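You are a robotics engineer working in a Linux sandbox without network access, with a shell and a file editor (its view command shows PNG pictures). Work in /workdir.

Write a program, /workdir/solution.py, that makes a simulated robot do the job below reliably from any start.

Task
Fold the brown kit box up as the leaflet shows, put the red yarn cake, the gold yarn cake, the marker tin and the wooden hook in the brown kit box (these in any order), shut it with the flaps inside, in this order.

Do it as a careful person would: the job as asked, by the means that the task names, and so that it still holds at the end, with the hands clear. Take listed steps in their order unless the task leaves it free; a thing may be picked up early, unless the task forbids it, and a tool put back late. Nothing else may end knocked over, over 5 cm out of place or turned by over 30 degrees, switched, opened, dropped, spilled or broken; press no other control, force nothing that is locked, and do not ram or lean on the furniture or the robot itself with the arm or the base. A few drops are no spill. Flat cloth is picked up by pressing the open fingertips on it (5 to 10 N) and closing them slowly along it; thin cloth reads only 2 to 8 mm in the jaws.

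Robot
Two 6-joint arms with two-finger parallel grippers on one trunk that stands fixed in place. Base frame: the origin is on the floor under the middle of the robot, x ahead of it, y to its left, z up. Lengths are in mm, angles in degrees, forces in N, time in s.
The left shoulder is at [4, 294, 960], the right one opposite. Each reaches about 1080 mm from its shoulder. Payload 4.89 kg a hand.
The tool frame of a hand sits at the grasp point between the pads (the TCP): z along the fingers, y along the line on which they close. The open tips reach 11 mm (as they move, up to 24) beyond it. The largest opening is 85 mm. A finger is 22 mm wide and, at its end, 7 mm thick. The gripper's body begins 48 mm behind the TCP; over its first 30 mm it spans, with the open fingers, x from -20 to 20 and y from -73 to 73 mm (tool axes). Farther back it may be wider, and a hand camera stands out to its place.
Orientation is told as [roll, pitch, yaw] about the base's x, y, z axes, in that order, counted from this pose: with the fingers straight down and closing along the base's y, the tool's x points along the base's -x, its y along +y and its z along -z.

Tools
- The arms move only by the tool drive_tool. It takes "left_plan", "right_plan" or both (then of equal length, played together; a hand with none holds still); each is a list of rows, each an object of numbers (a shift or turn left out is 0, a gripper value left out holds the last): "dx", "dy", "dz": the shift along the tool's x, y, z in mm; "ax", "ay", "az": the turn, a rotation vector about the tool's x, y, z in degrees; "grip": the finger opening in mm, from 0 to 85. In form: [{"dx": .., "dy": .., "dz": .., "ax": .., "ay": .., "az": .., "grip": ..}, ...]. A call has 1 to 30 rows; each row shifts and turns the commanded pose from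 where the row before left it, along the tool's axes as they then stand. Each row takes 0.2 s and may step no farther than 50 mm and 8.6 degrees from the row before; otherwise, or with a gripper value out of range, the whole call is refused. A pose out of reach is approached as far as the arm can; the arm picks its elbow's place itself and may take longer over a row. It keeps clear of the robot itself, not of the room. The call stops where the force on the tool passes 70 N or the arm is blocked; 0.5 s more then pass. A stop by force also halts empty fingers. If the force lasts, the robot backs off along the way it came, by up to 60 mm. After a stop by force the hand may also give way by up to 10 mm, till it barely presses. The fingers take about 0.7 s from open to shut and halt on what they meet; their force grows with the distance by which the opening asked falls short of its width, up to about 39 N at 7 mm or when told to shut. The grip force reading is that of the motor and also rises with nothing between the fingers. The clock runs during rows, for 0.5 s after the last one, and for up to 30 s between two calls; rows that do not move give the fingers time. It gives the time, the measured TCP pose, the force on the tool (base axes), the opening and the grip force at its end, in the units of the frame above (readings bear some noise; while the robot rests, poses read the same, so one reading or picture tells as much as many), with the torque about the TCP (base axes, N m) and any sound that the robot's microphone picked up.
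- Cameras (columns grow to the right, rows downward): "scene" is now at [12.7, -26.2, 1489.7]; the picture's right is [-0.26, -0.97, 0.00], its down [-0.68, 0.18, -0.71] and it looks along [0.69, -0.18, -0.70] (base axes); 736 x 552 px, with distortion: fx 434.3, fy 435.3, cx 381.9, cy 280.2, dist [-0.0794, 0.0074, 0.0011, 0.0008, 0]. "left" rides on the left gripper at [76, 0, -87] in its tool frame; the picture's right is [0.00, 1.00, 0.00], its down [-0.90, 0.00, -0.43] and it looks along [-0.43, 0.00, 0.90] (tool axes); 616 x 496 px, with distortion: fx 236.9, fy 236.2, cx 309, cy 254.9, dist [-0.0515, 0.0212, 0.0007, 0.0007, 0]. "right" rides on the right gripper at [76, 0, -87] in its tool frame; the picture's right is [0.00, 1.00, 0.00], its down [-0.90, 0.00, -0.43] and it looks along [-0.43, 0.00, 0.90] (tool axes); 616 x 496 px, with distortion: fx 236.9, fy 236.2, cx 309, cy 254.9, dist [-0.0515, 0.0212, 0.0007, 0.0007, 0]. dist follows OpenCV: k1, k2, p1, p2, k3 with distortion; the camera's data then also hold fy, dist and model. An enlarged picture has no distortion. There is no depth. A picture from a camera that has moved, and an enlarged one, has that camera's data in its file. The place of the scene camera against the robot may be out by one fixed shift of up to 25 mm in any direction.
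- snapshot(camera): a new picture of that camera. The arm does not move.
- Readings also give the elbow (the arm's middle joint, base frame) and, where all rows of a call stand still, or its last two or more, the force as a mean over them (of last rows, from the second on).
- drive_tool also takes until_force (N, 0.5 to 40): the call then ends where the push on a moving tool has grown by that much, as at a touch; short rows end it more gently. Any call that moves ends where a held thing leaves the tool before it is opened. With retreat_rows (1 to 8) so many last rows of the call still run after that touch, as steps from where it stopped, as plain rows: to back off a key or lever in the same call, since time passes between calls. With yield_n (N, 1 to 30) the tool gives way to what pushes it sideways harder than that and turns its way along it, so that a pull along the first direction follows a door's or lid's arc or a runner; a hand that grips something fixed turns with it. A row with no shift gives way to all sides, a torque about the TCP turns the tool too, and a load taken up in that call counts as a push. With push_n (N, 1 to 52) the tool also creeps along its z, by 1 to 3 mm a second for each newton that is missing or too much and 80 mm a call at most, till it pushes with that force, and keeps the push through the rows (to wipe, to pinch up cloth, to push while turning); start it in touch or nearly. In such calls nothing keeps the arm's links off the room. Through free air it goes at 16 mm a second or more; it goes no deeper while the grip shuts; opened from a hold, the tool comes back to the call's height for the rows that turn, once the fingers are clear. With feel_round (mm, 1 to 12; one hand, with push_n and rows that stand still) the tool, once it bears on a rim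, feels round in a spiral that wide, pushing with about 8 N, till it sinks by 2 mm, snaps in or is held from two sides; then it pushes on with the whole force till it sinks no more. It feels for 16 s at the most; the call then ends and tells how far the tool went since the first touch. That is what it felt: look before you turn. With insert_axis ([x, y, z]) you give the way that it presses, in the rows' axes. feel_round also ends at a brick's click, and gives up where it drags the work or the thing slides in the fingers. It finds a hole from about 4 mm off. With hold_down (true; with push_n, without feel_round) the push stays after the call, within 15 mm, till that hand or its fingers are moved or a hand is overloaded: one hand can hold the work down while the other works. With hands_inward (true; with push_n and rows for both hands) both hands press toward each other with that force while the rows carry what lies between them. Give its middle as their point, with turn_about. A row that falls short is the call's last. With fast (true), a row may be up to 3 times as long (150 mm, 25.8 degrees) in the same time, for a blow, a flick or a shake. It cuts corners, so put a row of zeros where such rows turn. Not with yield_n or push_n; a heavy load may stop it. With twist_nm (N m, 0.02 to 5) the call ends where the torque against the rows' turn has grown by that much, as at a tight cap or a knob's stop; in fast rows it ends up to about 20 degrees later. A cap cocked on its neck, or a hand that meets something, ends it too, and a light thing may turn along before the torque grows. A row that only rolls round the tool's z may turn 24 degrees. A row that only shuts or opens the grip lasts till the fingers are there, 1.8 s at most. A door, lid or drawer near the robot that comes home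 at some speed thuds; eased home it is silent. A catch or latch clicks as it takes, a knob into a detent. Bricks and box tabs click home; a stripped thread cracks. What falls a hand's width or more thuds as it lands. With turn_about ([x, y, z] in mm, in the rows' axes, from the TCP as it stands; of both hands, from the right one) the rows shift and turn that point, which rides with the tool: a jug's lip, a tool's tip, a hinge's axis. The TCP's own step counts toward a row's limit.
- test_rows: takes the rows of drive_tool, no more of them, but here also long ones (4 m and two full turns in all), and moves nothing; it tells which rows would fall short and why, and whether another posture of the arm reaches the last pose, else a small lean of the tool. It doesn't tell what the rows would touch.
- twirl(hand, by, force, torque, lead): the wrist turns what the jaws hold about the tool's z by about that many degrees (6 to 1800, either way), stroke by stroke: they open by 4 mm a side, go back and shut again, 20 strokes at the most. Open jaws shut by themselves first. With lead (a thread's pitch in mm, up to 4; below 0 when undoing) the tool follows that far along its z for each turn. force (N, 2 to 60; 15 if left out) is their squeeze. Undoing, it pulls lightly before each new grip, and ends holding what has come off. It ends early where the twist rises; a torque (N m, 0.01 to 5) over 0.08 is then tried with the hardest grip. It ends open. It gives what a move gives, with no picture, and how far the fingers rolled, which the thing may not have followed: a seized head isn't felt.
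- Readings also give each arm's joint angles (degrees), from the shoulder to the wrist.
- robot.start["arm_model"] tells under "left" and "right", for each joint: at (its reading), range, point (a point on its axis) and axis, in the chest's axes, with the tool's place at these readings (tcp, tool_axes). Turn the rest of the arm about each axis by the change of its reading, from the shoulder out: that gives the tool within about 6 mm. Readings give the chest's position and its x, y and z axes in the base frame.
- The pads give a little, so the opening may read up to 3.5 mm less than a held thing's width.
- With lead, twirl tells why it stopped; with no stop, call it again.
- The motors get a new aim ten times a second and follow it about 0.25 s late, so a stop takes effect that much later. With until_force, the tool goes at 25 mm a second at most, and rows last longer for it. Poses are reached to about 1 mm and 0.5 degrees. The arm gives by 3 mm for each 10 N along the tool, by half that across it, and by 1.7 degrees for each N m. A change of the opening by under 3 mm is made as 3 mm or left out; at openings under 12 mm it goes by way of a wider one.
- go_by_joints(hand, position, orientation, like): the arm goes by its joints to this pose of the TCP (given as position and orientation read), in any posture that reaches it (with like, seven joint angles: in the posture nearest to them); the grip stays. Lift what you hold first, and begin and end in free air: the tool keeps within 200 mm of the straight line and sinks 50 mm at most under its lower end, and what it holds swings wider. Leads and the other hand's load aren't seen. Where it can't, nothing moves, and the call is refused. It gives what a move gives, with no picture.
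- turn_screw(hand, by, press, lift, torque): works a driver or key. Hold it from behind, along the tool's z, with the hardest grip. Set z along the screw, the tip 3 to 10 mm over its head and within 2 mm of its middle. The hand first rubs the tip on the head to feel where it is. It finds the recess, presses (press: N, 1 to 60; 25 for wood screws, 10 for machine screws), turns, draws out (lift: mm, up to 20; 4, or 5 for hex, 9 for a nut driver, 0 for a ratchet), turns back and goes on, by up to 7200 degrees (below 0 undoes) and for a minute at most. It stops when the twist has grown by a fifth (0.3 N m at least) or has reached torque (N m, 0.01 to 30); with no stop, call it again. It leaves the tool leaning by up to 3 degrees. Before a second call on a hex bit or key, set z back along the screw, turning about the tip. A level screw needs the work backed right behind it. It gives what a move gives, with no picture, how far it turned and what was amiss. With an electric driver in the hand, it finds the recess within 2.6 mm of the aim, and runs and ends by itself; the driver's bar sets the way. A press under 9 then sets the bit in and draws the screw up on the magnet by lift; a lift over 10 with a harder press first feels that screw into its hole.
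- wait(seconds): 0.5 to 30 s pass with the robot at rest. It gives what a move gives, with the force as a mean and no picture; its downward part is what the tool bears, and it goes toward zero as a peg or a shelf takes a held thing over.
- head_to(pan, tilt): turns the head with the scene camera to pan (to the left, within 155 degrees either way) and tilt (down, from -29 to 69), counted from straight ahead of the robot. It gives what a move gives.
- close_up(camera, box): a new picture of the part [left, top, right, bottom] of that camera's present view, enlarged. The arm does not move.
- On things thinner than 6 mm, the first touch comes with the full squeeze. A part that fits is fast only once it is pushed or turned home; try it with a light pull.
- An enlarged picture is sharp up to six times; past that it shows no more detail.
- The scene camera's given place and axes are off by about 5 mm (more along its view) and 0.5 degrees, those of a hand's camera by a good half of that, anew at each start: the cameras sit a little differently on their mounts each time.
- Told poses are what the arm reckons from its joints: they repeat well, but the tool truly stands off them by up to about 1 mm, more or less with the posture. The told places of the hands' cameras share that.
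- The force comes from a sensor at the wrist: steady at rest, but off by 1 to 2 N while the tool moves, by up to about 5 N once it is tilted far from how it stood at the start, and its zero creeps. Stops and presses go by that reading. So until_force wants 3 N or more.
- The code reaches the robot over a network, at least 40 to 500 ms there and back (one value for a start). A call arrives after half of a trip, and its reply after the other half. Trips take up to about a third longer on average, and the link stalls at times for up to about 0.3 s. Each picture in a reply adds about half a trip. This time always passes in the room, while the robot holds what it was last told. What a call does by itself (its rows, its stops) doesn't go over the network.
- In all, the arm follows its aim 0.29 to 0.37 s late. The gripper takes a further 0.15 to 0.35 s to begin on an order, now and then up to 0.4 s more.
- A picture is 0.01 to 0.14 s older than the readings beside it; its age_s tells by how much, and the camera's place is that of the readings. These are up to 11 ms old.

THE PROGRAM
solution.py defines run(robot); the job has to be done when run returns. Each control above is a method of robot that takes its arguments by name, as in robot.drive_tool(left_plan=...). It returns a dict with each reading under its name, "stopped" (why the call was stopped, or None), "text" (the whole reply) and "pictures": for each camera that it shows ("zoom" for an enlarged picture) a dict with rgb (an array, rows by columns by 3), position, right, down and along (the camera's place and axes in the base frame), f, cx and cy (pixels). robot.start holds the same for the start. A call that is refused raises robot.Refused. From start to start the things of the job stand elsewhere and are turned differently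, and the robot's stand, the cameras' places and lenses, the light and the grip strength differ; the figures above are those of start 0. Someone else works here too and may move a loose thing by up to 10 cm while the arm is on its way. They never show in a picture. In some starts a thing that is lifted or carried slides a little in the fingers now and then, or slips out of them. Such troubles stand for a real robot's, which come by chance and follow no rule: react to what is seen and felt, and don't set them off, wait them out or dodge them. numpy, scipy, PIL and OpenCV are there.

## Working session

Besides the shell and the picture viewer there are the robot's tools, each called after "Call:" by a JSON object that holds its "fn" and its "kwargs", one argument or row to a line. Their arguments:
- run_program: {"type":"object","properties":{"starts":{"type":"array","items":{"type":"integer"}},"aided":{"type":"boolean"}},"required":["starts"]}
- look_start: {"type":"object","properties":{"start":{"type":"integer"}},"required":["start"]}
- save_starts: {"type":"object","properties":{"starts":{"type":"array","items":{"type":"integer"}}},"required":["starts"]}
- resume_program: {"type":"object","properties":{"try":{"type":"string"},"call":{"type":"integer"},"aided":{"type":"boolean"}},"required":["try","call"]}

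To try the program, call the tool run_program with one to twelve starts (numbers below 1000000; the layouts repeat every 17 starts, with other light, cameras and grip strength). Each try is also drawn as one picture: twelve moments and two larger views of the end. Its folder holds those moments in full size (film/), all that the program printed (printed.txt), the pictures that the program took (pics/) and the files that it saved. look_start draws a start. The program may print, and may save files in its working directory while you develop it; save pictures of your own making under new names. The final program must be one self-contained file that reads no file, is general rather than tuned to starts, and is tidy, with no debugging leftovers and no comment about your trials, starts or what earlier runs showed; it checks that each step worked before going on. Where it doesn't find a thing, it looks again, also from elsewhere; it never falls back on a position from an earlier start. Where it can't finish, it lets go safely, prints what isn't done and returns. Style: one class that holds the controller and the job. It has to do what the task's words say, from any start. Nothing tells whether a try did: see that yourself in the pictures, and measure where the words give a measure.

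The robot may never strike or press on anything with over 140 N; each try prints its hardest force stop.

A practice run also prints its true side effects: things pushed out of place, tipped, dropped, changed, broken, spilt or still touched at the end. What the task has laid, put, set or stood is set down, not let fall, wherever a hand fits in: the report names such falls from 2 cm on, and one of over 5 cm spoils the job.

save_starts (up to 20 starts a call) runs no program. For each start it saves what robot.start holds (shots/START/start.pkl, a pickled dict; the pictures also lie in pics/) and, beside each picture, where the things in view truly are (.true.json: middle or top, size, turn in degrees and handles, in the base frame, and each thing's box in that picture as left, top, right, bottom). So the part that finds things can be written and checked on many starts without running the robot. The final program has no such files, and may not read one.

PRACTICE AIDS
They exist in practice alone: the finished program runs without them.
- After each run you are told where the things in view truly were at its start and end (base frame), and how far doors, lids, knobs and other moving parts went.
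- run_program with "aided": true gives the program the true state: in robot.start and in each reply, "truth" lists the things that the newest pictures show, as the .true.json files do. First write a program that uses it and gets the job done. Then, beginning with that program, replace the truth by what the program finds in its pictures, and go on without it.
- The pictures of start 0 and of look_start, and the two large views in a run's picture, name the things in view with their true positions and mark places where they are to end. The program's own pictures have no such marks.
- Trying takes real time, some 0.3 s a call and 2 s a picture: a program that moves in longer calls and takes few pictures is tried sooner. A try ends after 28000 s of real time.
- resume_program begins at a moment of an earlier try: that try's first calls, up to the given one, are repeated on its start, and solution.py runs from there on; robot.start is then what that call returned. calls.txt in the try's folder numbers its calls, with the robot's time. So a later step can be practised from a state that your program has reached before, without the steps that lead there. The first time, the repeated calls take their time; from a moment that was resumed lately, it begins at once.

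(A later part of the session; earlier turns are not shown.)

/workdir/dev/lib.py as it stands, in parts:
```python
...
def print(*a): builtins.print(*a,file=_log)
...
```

```bash
cd /workdir; ls; cat dev/lib.py; cat dev/e5.py; cat mk pr
```

```text
__pycache__
dev
geo.py
mk
pics
pr
runs
shots
show_truth.py
solution.py
start0
import json, math, time
import numpy as np, cv2
from PIL import Image
from scipy.spatial.transform import Rotation as Rot
np.set_printoptions(precision=1, suppress=True, linewidth=200)
R0=np.diag([-1.,1.,-1.])
def rotm(axis,deg):
    a=np.array(axis,float); return Rot.from_rotvec(a/np.linalg.norm(a)*math.radians(deg)).as_matrix()
def from_rpy(o): return Rot.from_euler('xyz',o,degrees=True).as_matrix()@R0
def to_rpy(R): return Rot.from_matrix(R@R0).as_euler('xyz',degrees=True)
def V(*a): return np.array(a,float)
def frame(z,y):
    z=V(*z); z/=np.linalg.norm(z); y=V(*y); y=y-z*(y@z); y/=np.linalg.norm(y)
    return np.column_stack([np.cross(y,z),y,z])
SH={'left side':'LS','right side':'RS','left front ear':'LF','right front ear':'RF','left back ear':'LB','right back ear':'RB','front wall':'FW','wall top':'WT','inner wall':'IW','back wall':'BW','lid':'LID','lid flap':'FL','left lid wing':'LW','right lid wing':'RW'}
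class Dev:
    def __init__(s,robot):
        s.robot=robot; s.r=robot.start; s.cmd={}; s.n=0; s.T={}
        s.grip={h:s.r[h+'_grip_width'] for h in ('left','right')}
        for h in ('left','right'): s.sync(h)
        s.upd(s.r)
        if 'brown kit box' in s.T: s.setbox()
    def upd(s,r):
        if 'left_position' in r: s.r=r
        s.fresh=set()
        for t in r.get('truth') or []: s.T[t['name']]=t; s.fresh.add(t['name'])
        return r
    def setbox(s):
        b=s.T['brown kit box']; s.O=V(b['centre'][0],b['centre'][1],740); s.B=rotm([0,0,1],b['yaw'])
        if 'brown kit box inside' in s.T:
            b=s.T['brown kit box inside']; s.B=rotm([0,0,1],b['yaw']); s.O=V(b['top'][0],b['top'][1],740)-s.B@V(0,1.7,0)
    def meas(s,h): return V(*s.r[h+'_position']),from_rpy(s.r[h+'_orientation'])
    def sync(s,h): s.cmd[h]=s.meas(h)
    def W(s,p): return s.O+s.B@V(*p)
    def L(s,p): return s.B.T@(V(*p)-s.O)
    def tiplen(s,g): return np.interp(g,[0,20,40,60,85],[24,23.5,21.5,18,11])
    def st(s,tag='',hands=('left','right')):
        o=f"[{s.n}] {tag} t={s.r['t']:.0f}"
        for h in hands:
            p,R=s.meas(h)
            tip=p+R[:,2]*s.tiplen(s.r[h+'_grip_width'])
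            o+=f" {h[0].upper()} tip{s.L(tip)} F{s.B.T@V(*s.r[h+'_contact_force'])} g{s.r[h+'_grip_width']:.0f}"
            e=np.linalg.norm(p-s.cmd[h][0])
            if e>3: o+=f' ERR{e:.0f}'
        b=s.T.get('brown kit box inside')
        if b: o+=f" box{s.L(b['top'])-V(0,1.7,3)} {b['yaw']:.0f}"
        o+=' '+' '.join(f"{v}={s.T['brown kit box '+k]['now']:.0f}" for k,v in SH.items() if 'brown kit box '+k in s.fresh and abs(s.T['brown kit box '+k]['now'])>.5)
        if s.r.get('stopped'): o+=' STOP '+s.r['stopped']
        for k in s.r:
            if 'sound' in k or 'heard' in k: o+=f' {k}:{s.r[k]}'
        print(o)
    def call(s,name,**k):
        s.n+=1; return s.upd(getattr(s.robot,name)(**k))
    def path(s,way,step=30,turn=7,**kw):
        """way: {hand:[(p,R,grip)...]} world TCP poses, same count for both hands"""
        n=len(next(iter(way.values()))); rows={h:[] for h in way}; poses={h:[] for h in way}
        cur={h:s.cmd[h] for h in way}
        for i in range(n):
            m=1
            for h in way:
                p,R,g=way[h][i]; p0,Ra=cur[h]
                m=max(m,math.ceil(np.linalg.norm(p-p0)/step-1e-6),math.ceil(math.degrees(Rot.from_matrix(Ra.T@R).magnitude())/turn-1e-6))
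            for h in way:
                p,R,g=way[h][i]; p0,Ra=cur[h]; rv=Rot.from_matrix(Ra.T@R).as_rotvec()
                pp,Rp=p0,Ra
                for j in range(1,m+1):
                    q=p0+(p-p0)*j/m; Q=Ra@Rot.from_rotvec(rv*j/m).as_matrix()
                    d=Rp.T@(q-pp); a=np.degrees(rv/m)
                    row=dict(zip(('dx','dy','dz','ax','ay','az'),map(float,[*d,*a])))
                    if g is not None: row['grip']=float(g); s.grip[h]=g
                    rows[h].append(row); poses[h].append((q,Q)); pp,Rp=q,Q
                cur[h]=(p,R)
        N=len(next(iter(rows.values())))
        for a in range(0,N,30):
            r=s.call('drive_tool',**{h+'_plan':rows[h][a:a+30] for h in way},**kw)
            for h in way: s.cmd[h]=poses[h][min(a+29,N-1)]
            if r['stopped'] or 'push_n' in kw or 'yield_n' in kw:
                for h in way: s.sync(h)
                if r['stopped']: break
        return r
    def tp(s,h,tip,R,g=None):
        """tip and R in the box frame -> world TCP pose"""
        Rw=s.B@R; gg=s.grip[h] if g is None else g
        return (s.W(tip)-Rw[:,2]*s.tiplen(gg),Rw,g)
    def go(s,h,tip,R,g=None,**kw): return s.path({h:[s.tp(h,tip,R,g)]},**kw)
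    def gos(s,h,tips,R,g=None,**kw): return s.path({h:[s.tp(h,t,R,g) for t in tips]},**kw)
    def snap(s,cam,name,box=None):
        r=s.call('snapshot',camera=cam) if box is None else s.call('close_up',camera=cam,box=[int(b) for b in box])
        p=r['pictures'][cam if box is None else 'zoom']
        if name: Image.fromarray(p['rgb']).save(name+'.png')
        return p
    def proj(s,pic,P):
        d=V(*P)-pic['position']; z=d@pic['along']
        return V(pic['cx']+pic['f']*(d@pic['right'])/z,pic['cy']+pic['f']*(d@pic['down'])/z)
    def see(s,name,at=(0,0,30),w=200,cam='scene'):
        if cam=='scene':
            if not hasattr(s,'scenepic'): s.scenepic=s.snap('scene',None)
            pic=s.scenepic
        else: pic=s.snap(cam,None)
        c=s.proj(pic,s.W(at)); H,Wd=pic['rgb'].shape[:2]; h=w*H/Wd
        c=np.clip(c,[w/2,h/2],[Wd-w/2,H-h/2])
        return s.snap(cam,name,[c[0]-w/2,c[1]-h/2,c[0]+w/2,c[1]+h/2])
def ori(yaw=0,lean=0,az=0):
    """fingers down, rolled by yaw; then the hand's body leaned by `lean` toward azimuth az"""
    a=math.radians(az)
    return rotm([-math.sin(a),math.cos(a),0],lean)@rotm([0,0,1],yaw)@R0
def still(d,h,n=2,**kw): return d.path({h:[(*d.cmd[h],None)]*n},**kw)
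def tipof(d,h):
    p,R=d.meas(h); return d.L(p+R[:,2]*d.tiplen(d.r[h+'_grip_width']))
def hold(d,h,at,R,n=15):
    d.go(h,(at[0],at[1],90),R,0); d.go(h,(at[0],at[1],12),R); d.go(h,(at[0],at[1],-3),R,until_force=3)
    still(d,h,5,push_n=n,hold_down=True); d.st('hold',[h])
_log=open('log.txt','w',buffering=1)
import builtins
def print(*a): builtins.print(*a,file=_log)
def hold(d,h,at,R,n=25):
    d.go(h,(at[0],at[1],90),R,0); d.go(h,(at[0],at[1],12),R); d.go(h,(at[0],at[1],-3),R,until_force=3)
    still(d,h,5,push_n=n,hold_down=True,insert_axis=[float(x) for x in R.T@V(0,0,-1)]); d.st('hold',[h])
def settle(d,h,tip,R,g=None):
    d.go(h,tip,R,g); d.sync(h); d.go(h,tip,R,g)
def axis(R,v): return [float(x) for x in R.T@V(*v)]
def hold(d,h,at,R,n=25,bias=(0,0)):
    d.go(h,(at[0],at[1],90),R,0); d.go(h,(at[0],at[1],12),R); d.go(h,(at[0],at[1],-3),R,until_force=3)
    p,Q=d.cmd[h]; b=d.B@V(*bias,0)
    d.path({h:[(p+b*k,Q,None) for k in (0,0,0,.3,.6,1,1)]},push_n=n,hold_down=True,insert_axis=axis(R,(0,0,-1))); d.st('hold',[h])
def rel(d,h,steps,**kw):
    """steps: list of (shift in box frame, turn matrix in box frame or None, pivot offset)"""
    p,R=d.cmd[h]; w=[]
    for s in steps:
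        p=p+d.B@V(*s); w.append((p,R,None))
    return d.path({h:w},**kw)
Z=V(0,0,1)
def resync(d,h):
    p,R=d.meas(h); d.cmd[h]=(p-0.4*V(*d.r[h+'_contact_force']),R)
def lift(d,h,z=110):
    p,R=d.cmd[h]; t=d.L(p+R[:,2]*d.tiplen(d.grip[h]))
    d.path({h:[(p+Z*(z-t[2]),R,None)]}); d.sync(h)
def park(d,h):
    lift(d,h,130)
    d.go(h,(-60,330,200) if h=='left' else (-60,-300,200),ori(0)); d.sync(h)
def slide(d,h,O,yaw):
    R=ori(0); at=V(0,50,0)
    d.go(h,at+Z*80,R,85); d.go(h,at+Z*12,R); d.go(h,at-Z*3,R,until_force=3)
    still(d,h,3,push_n=14)
    p,Q=d.cmd[h]; B=rotm(Z,yaw); T=B@d.B.T
    q=V(*O,740)+T@(p-d.O)
    d.path({h:[(q,T@Q,None),(q,T@Q,None)]},step=12,turn=3,push_n=14); d.st('slid',[h])
    lift(d,h,80); d.setbox(); print(d.O)
def fold(d,h,hinge,n,L,top,yaw,deep=.7,N=13):
    n=V(*n,0); hinge=V(*hinge,1.5); az=math.degrees(math.atan2(-n[1],-n[0]))
    R=ori(yaw,6,az); off=n*11+Z*1.1
    def P(s,z): return hinge+n*s+Z*(z-1.5)+off
    d.go(h,P(L+6,90),R,0); settle(d,h,P(L+6,6),R)
    d.go(h,P(L+6,-deep),R); d.go(h,P(L+1,-deep),R)
    kw=dict(push_n=N,insert_axis=axis(R,-n))
    rel(d,h,[(0,0,0)]*3,**kw); d.st('push',[h])
    s0=(tipof(d,h)-off-hinge)@n-L
    rel(d,h,[Z*L/20.8-n*.3*k for k in range(10)],**kw); d.st('lift',[h]); resync(d,h)
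    def at(phi):
        a=math.radians(phi); down=np.interp(phi,[55,90],[deep+2,12])
        if phi<=96: return P(s0+L*math.cos(a)+1.5*math.sin(a)-np.interp(phi,[30,60],[3,1]),1.5+L*math.sin(a)-1.5*math.cos(a)-down)
        r=L-12
        return P(s0+r*math.cos(a)+1.5*math.sin(a),1.5+r*math.sin(a)-1.5*math.cos(a))
    d.gos(h,[at(p) for p in (40,50,60,70,80,90)],R); d.st('90',[h])
    d.gos(h,[at(p) for p in np.linspace(100,top,6)],R); d.st('top',[h])
    d.gos(h,[at(p) for p in np.linspace(top-10,100,4)]+[at(90)+n*10,at(90)+n*15+Z*50],R); d.sync(h); d.st('rel',[h])
def ear(d,h,su,sv,top,R,z=14,r=46):
    hinge=V(su*96.5,sv*73.3,0); out=V(su,0,0); along=V(0,sv,0)
    def at(phi):
        a=math.radians(phi); e=along*math.cos(a)-out*math.sin(a); nrm=out*math.cos(a)+along*math.sin(a)
        corners=[R[:,0]*i*11+R[:,1]*j*6.5 for i in(-1,1) for j in(-1,1)]+[R[:,0]*i*7.5+R[:,1]*j*13 for i in(-1,1) for j in(-1,1)]
        return hinge+e*r+nrm*(1.5+max(c@nrm for c in corners))+Z*z
    d.go(h,at(-25)+Z*75,R,0); d.go(h,at(-25),R)
    d.gos(h,[at(p) for p in np.linspace(-10,90,8)],R); d.st('e90',[h])
    d.gos(h,[at(p) for p in np.linspace(100,top,5)],R); d.st('etop',[h])
    d.gos(h,[at(p) for p in np.linspace(top-15,60,5)]+[at(60)+Z*75],R); d.st('erel',[h])
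def run(robot):
    d=Dev(robot)
    slide(d,'left',(678,75),0)
    hold(d,'left',(0,45),ori(0,40,90),35,(-4,0)); d.setbox()
    fold(d,'right',(-96.5,0),(-1,0),51.5,140,0,deep=4)
    d.setbox()
    fold(d,'right',(96.5,0),(1,0),51.5,140,0)
    d.setbox(); d.see('a',(0,0,30),170)
    ear(d,'right',-1,-1,140,ori(0))
    ear(d,'right',1,-1,150,ori(0))
    park(d,'right'); d.st('park')
    d.see('b',(0,0,30),170)
#!/bin/bash
cd /workdir; cat dev/lib.py "${@/#/dev/}" > solution.py; python3 -m py_compile solution.py
#!/bin/bash
cd /workdir; d=$(ls -d runs/* | sort -V | tail -1); echo $d; sed 's/stopped in row/row/; s/the force on the tool changed by as much as was asked.*/touch/; s/  */ /g; s/\[ /[/g' $d/log.txt | cut -c1-${1:-230}
```

```bash
cd /workdir; ls runs runs/015_start6 runs/015_start6/* | head -100; cat runs/015_start6/log.txt | tail -60
```

```text
runs/015_start6/a.png
runs/015_start6/b.png
runs/015_start6/calls.txt
runs/015_start6/film.png
runs/015_start6/log.txt
runs/015_start6/printed.txt
runs/015_start6/solution.py

runs:
002_start1
003_start6
004_start14
005_start6
006_start6
007_start6
008_start6
009_start6
010_start6
011_start6
012_start6
013_start6
014_start6
015_start6

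runs/015_start6:
a.png
b.png
calls.txt
film
film.png
log.txt
pics
printed.txt
solution.py

runs/015_start6/film:
00_0s.png
01_6s.png
02_16s.png
03_25s.png
04_32s.png
05_44s.png
06_50s.png
07_61s.png
08_66s.png
09_73s.png
10_85s.png
11_89s.png

runs/015_start6/pics:
000_left.json
000_left.png
000_right.json
000_right.png
000_scene.json
000_scene.png
040_scene.json
040_scene.png
041_zoom.json
041_zoom.png
058_zoom.json
058_zoom.png
[5] slid t=11 L tip[-98.7 169.4   1.5] F[ 3.4 -4.6 14.8] g86 box[-83.6  91.4   0. ] -5 
[690.9  44.3 740. ]
[10] hold t=20 L tip[ 0.5 45.2  5.1] F[ 3.9 -2.8 32.7] g0 box[0. 0. 0.] -5 
[16] push t=32 R tip[-158.1    0.2   -2.8] F[-16.5  -1.8   3.3] g0 box[0. 0. 0.] -5 
[17] lift t=34 R tip[-152.2    0.1   21.3] F[-14.   -1.4   1.8] g0 box[1.  0.1 0. ] -5 LS=28
[18] 90 t=37 R tip[-108.8   -0.5   45.2] F[-3.3  0.6  0.4] g0 ERR4 box[1.  0.1 0. ] -5 LS=90
[19] top t=39 R tip[-77.8  -0.8  33.3] F[-1.  0.  4.] g0 ERR4 box[1.  0.1 0. ] -5 LS=134
[20] rel t=41 R tip[-122.9   -0.9   94. ] F[-0.1 -0.  -0.4] g0 box[1.  0.1 0. ] -5 LS=68
[26] push t=52 R tip[158.2  -0.1   0.9] F[10.3  0.7  2.3] g0 box[-1.1  0.9  0. ] -5 LS=68
[27] lift t=54 R tip[150.4  -1.2  25.8] F[11.6 -0.5  1.6] g0 box[-3.1  0.7  0. ] -6 LS=68 RS=30
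[28] 90 t=56 R tip[108.1   0.9  42.7] F[2.4 0.1 1.7] g0 box[-3.1  0.7  0. ] -6 LS=68 RS=90
[29] top t=59 R tip[78.7  0.7 30.9] F[2.4 0.2 4.4] g0 box[-3.1  0.7  0. ] -6 LS=68 RS=135 RF=-1 RB=-1
[30] rel t=61 R tip[122.6   0.8  91.9] F[-0.5 -0.1 -0.2] g0 box[-3.1  0.7  0. ] -6 LS=68 RS=69 RF=-1 RB=-1
[35] e90 t=69 R tip[-50.7 -87.4  13.6] F[-0.3 -0.7  0.7] g0 box[-0. -0. -0.] -6 LS=88 RS=69 LF=94 RB=-1
[36] etop t=71 R tip[-54.1 -47.2  13.8] F[ 0.3 -0.4  0.7] g0 box[-0. -0. -0.] -6 LS=69 RS=69 LF=136 RB=-1
[37] erel t=73 R tip[ -65.  -110.7   88.7] F[-0.5 -0.2 -0.1] g0 box[-0. -0. -0.] -6 LS=53 RS=69 LF=70 RB=-1
[40] e90 t=80 R tip[ 51.  -87.8  14.3] F[ 0.6 -0.8  0.5] g0 box[-0. -0. -0.] -6 LS=53 RS=87 LF=70 RF=93 RB=-1
[41] etop t=81 R tip[ 60.9 -40.5  13.9] F[-0.7 -0.4  0.3] g0 box[-0. -0. -0.] -6 LS=53 RS=68 RF=145 RB=-1
[42] erel t=84 R tip[  65.1 -110.8   88. ] F[ 0.  -0.2  0.2] g0 box[-0. -0. -0.] -6 LS=53 RS=54 RF=73 RB=-1
[44] park t=88 L tip[ 0.4 44.9  5. ] F[-1.5 -1.7 35.8] g0 R tip[ -59.6 -299.9  200. ] F[ 0.2  0.1 -0.2] g0 box[-0. -0. -0.] -6 LS=53 RS=54 LF=70 RF=73 RB=-1
```

View /workdir/runs/015_start6/b.png

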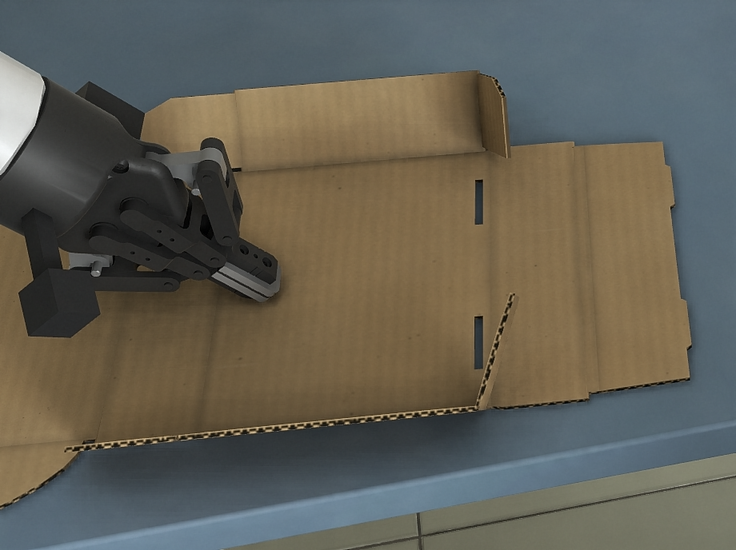

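View /workdir/runs/015_start6/film.png

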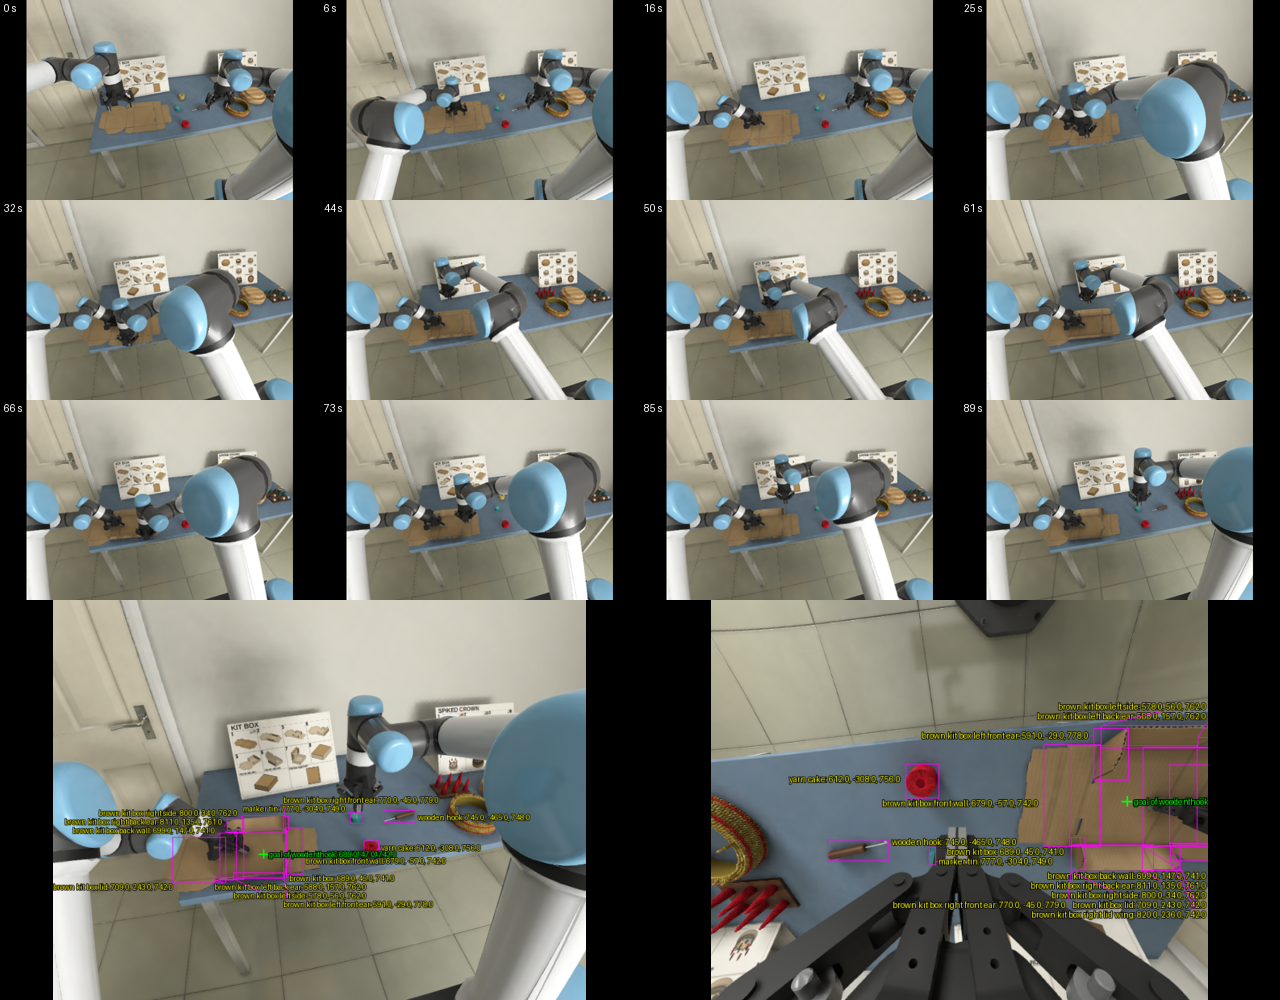

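```bash
cd /workdir; ls pics start0/pics dev; cat runs/015_start6/printed.txt | head -50; python3 -c "
import json
for t in json.load(open('shots/6/'+[f for f in __import__('os').listdir('shots/6') if 'true' in f][0])) if False else []: print(t)
"; ls shots/6 shots/6/*
```

```text
dev:
e1.py
e2.py
e3.py
e4.py
e5.py
lib.py
top.py
v2.py

pics:
blank.png
grip.png
leafs.png
sheet0.png
sheet1.png
sheet2.png
tops.png

start0/pics:
000_left.json
000_left.png
000_right.json
000_right.png
000_scene.json
000_scene.png
shots/6/start.pkl

shots/6:
pics
start.pkl

shots/6/pics:
000_left.json
000_left.png
000_left.true.json
000_right.json
000_right.png
000_right.true.json
000_scene.json
000_scene.png
000_scene.true.json
```

View /workdir/pics/leafs.png

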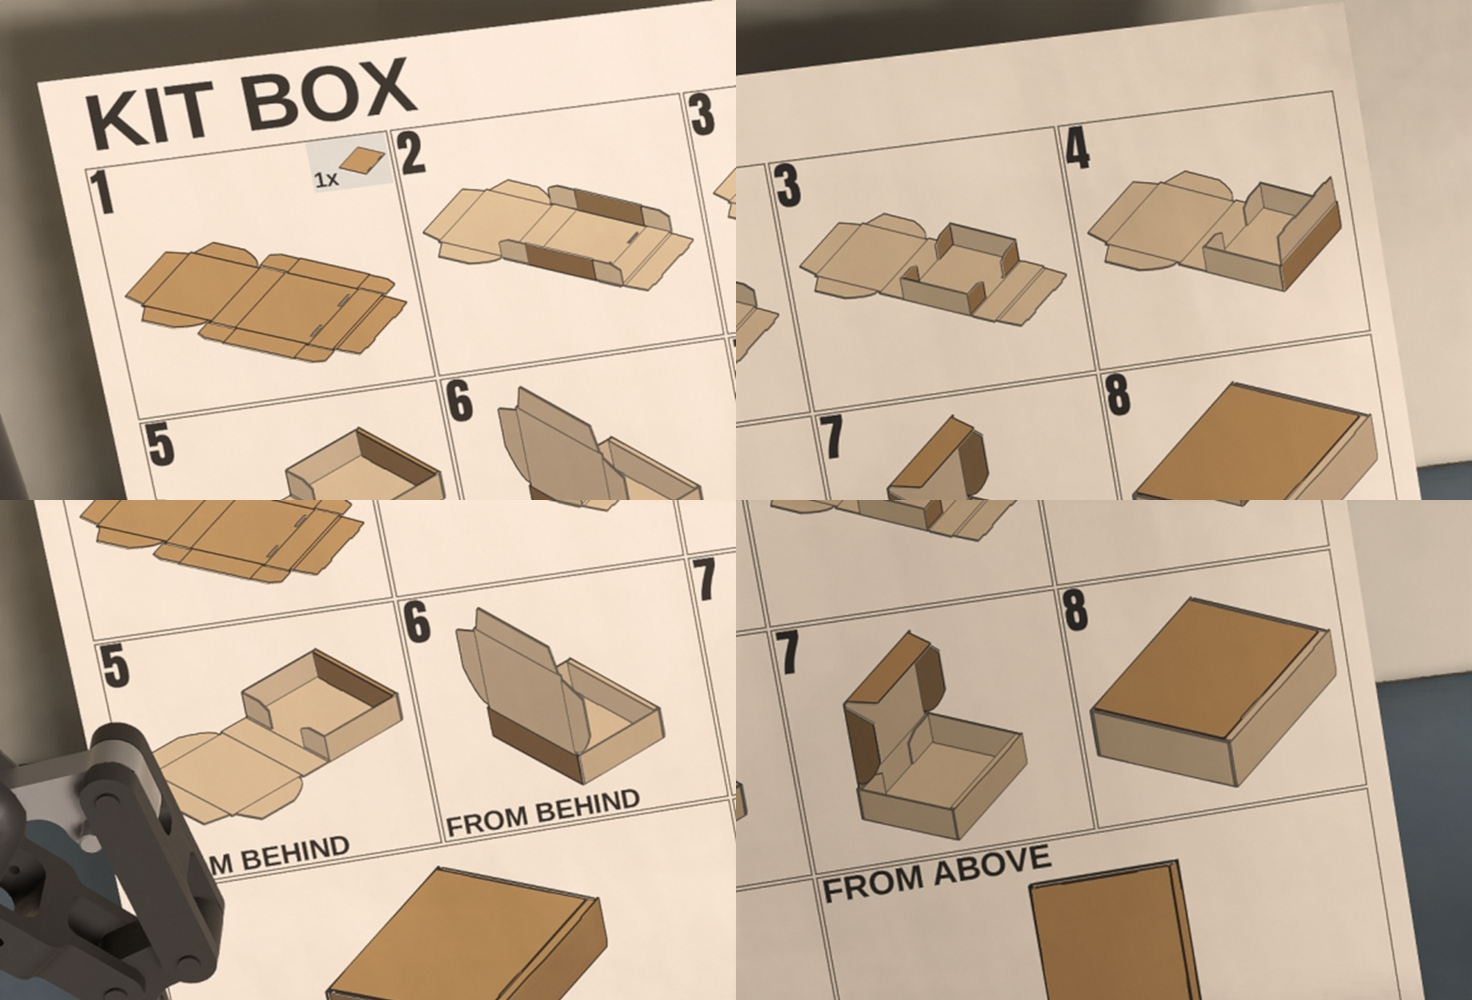

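```bash
cd /workdir; python3 - <<'E'
import json
d=json.load(open('shots/6/pics/000_scene.true.json'))
print(type(d))
for t in (d if isinstance(d,list) else d.get('things',d)): print(json.dumps(t))
E
cat runs/015_start6/calls.txt | cut -c1-200 | head -70
```

```text
<class 'dict'>
{"name": "brown kit box", "centre": [768.0, -53.0, 741.0], "size": [193.0, 153.0, 3.0], "yaw": -4.0, "tilt": 0, "foot_top_z": [740.0, 743.0], "box": [296, 291, 359, 351]}
{"name": "yarn cake", "centre": [612.0, -308.0, 756.0], "size": [47.0, 47.0, 32.0], "yaw": -72.0, "tilt": 0, "foot_top_z": [740.0, 772.0], "box": [429, 332, 450, 355]}
{"name": "brown kit box inside", "top": [768.0, -51.0, 743.0], "size": [166.0, 116.0], "yaw": -4.0}
{"name": "yarn cake", "centre": [903.0, -375.0, 756.0], "size": [47.0, 47.0, 32.0], "yaw": 109.0, "tilt": 0, "foot_top_z": [740.0, 772.0], "box": [420, 258, 437, 275]}
{"name": "marker tin", "centre": [777.0, -304.0, 749.0], "size": [42.0, 42.0, 19.0], "yaw": -22.0, "tilt": 0, "foot_top_z": [740.0, 759.0], "box": [410, 292, 426, 307]}
{"name": "wooden hook", "centre": [745.0, -465.0, 748.0], "size": [137.0, 16.0, 17.0], "yaw": 100.0, "tilt": 0, "foot_top_z": [740.0, 757.0], "box": [456, 290, 499, 307]}
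{"name": "brown kit box left back ear", "centre": [653.0, 56.0, 741.0], "handles": [[664.0, 78.0, 741.0]], "moves": "turns", "axis": [1.0, -0.06, 0.0], "pivot": [650.0, 28.0, 741.0], "now": 0.0, "shut_open": [90.0, 0.0], "box": [272, 351, 297, 369]}
{"name": "brown kit box left side", "centre": [646.0, -45.0, 741.0], "moves": "turns", "axis": [0.06, 1.0, 0.0], "pivot": [671.0, -47.0, 741.0], "now": 0.0, "shut_open": [90.0, 0.0], "box": [297, 342, 361, 367]}
{"name": "brown kit box left lid wing", "centre": [669.0, 156.0, 741.0], "handles": [[655.0, 169.0, 741.0]], "moves": "turns", "axis": [0.06, 1.0, 0.0], "pivot": [689.0, 152.0, 741.0], "now": 0.0, "shut_open": [90.0, 0.0], "box": [217, 351, 273, 372]}
{"name": "brown kit box back wall", "centre": [774.0, 49.0, 741.0], "moves": "turns", "axis": [1.0, -0.06, 0.0], "pivot": [773.0, 23.0, 741.0], "now": -0.0, "shut_open": [90.0, 0.0], "box": [274, 296, 297, 353]}
{"name": "brown kit box left front ear", "centre": [639.0, -147.0, 741.0], "handles": [[648.0, -171.0, 741.0]], "moves": "turns", "axis": [-1.0, 0.06, 0.0], "pivot": [641.0, -118.0, 741.0], "now": -0.0, "shut_open": [90.0, 0.0], "box": [358, 341, 385, 359]}
{"name": "brown kit box lid", "centre": [780.0, 146.0, 741.0], "moves": "turns", "axis": [1.0, -0.06, 0.0], "pivot": [776.0, 74.0, 741.0], "now": 0.0, "shut_open": [90.0, 0.0], "box": [214, 299, 278, 359]}
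{"name": "brown kit box inner wall", "centre": [758.0, -212.0, 741.0], "handles": [[756.0, -229.0, 741.0]], "moves": "turns", "axis": [-1.0, 0.06, 0.0], "pivot": [759.0, -187.0, 741.0], "now": -0.0, "shut_open": [90.0, 0.0], "box": [372, 288, 402, 340]}
{"name": "brown kit box lid flap", "centre": [786.0, 238.0, 741.0], "handles": [[787.0, 252.0, 741.0]], "moves": "turns", "axis": [1.0, -0.06, 0.0], "pivot": [785.0, 217.0, 741.0], "now": 0.0, "shut_open": [90.0, 0.0], "box": [198, 306, 225, 357]}
{"name": "brown kit box front wall", "centre": [761.0, -155.0, 741.0], "moves": "turns", "axis": [-1.0, 0.06, 0.0], "pivot": [763.0, -129.0, 741.0], "now": -0.0, "shut_open": [90.0, 0.0], "box": [351, 289, 380, 344]}
{"name": "crown band", "centre": [686.0, -745.0, 774.0], "size": [185.0, 185.0, 68.0], "yaw": -90.0, "tilt": 0, "foot_top_z": [740.0, 808.0], "box": [545, 263, 619, 325]}
1 2.8 s drive_tool
2 4.3 s drive_tool
3 5.9 s drive_tool
4 7.4 s drive_tool
5 11.3 s drive_tool
6 12.7 s drive_tool
7 14.9 s drive_tool
8 16.4 s drive_tool
9 17.8 s drive_tool
10 20.1 s drive_tool
11 25.4 s drive_tool
12 26.8 s drive_tool
13 27.9 s drive_tool
14 29.0 s drive_tool
15 30.1 s drive_tool
16 31.6 s drive_tool
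17 34.5 s drive_tool
18 36.6 s drive_tool
19 38.7 s drive_tool
20 41.0 s drive_tool
21 44.0 s drive_tool
22 45.6 s drive_tool
23 47.7 s drive_tool
24 48.9 s drive_tool
25 50.0 s drive_tool
26 51.5 s drive_tool
27 54.3 s drive_tool
28 56.5 s drive_tool
29 58.6 s drive_tool
30 60.9 s drive_tool
31 61.1 s snapshot
32 61.5 s close_up
33 64.9 s drive_tool
34 66.3 s drive_tool
35 68.9 s drive_tool
36 70.8 s drive_tool
37 73.2 s drive_tool
38 75.5 s drive_tool
39 77.1 s drive_tool
40 79.5 s drive_tool
41 81.4 s drive_tool
42 83.9 s drive_tool
43 85.2 s drive_tool
44 88.0 s drive_tool
45 88.2 s close_up
```

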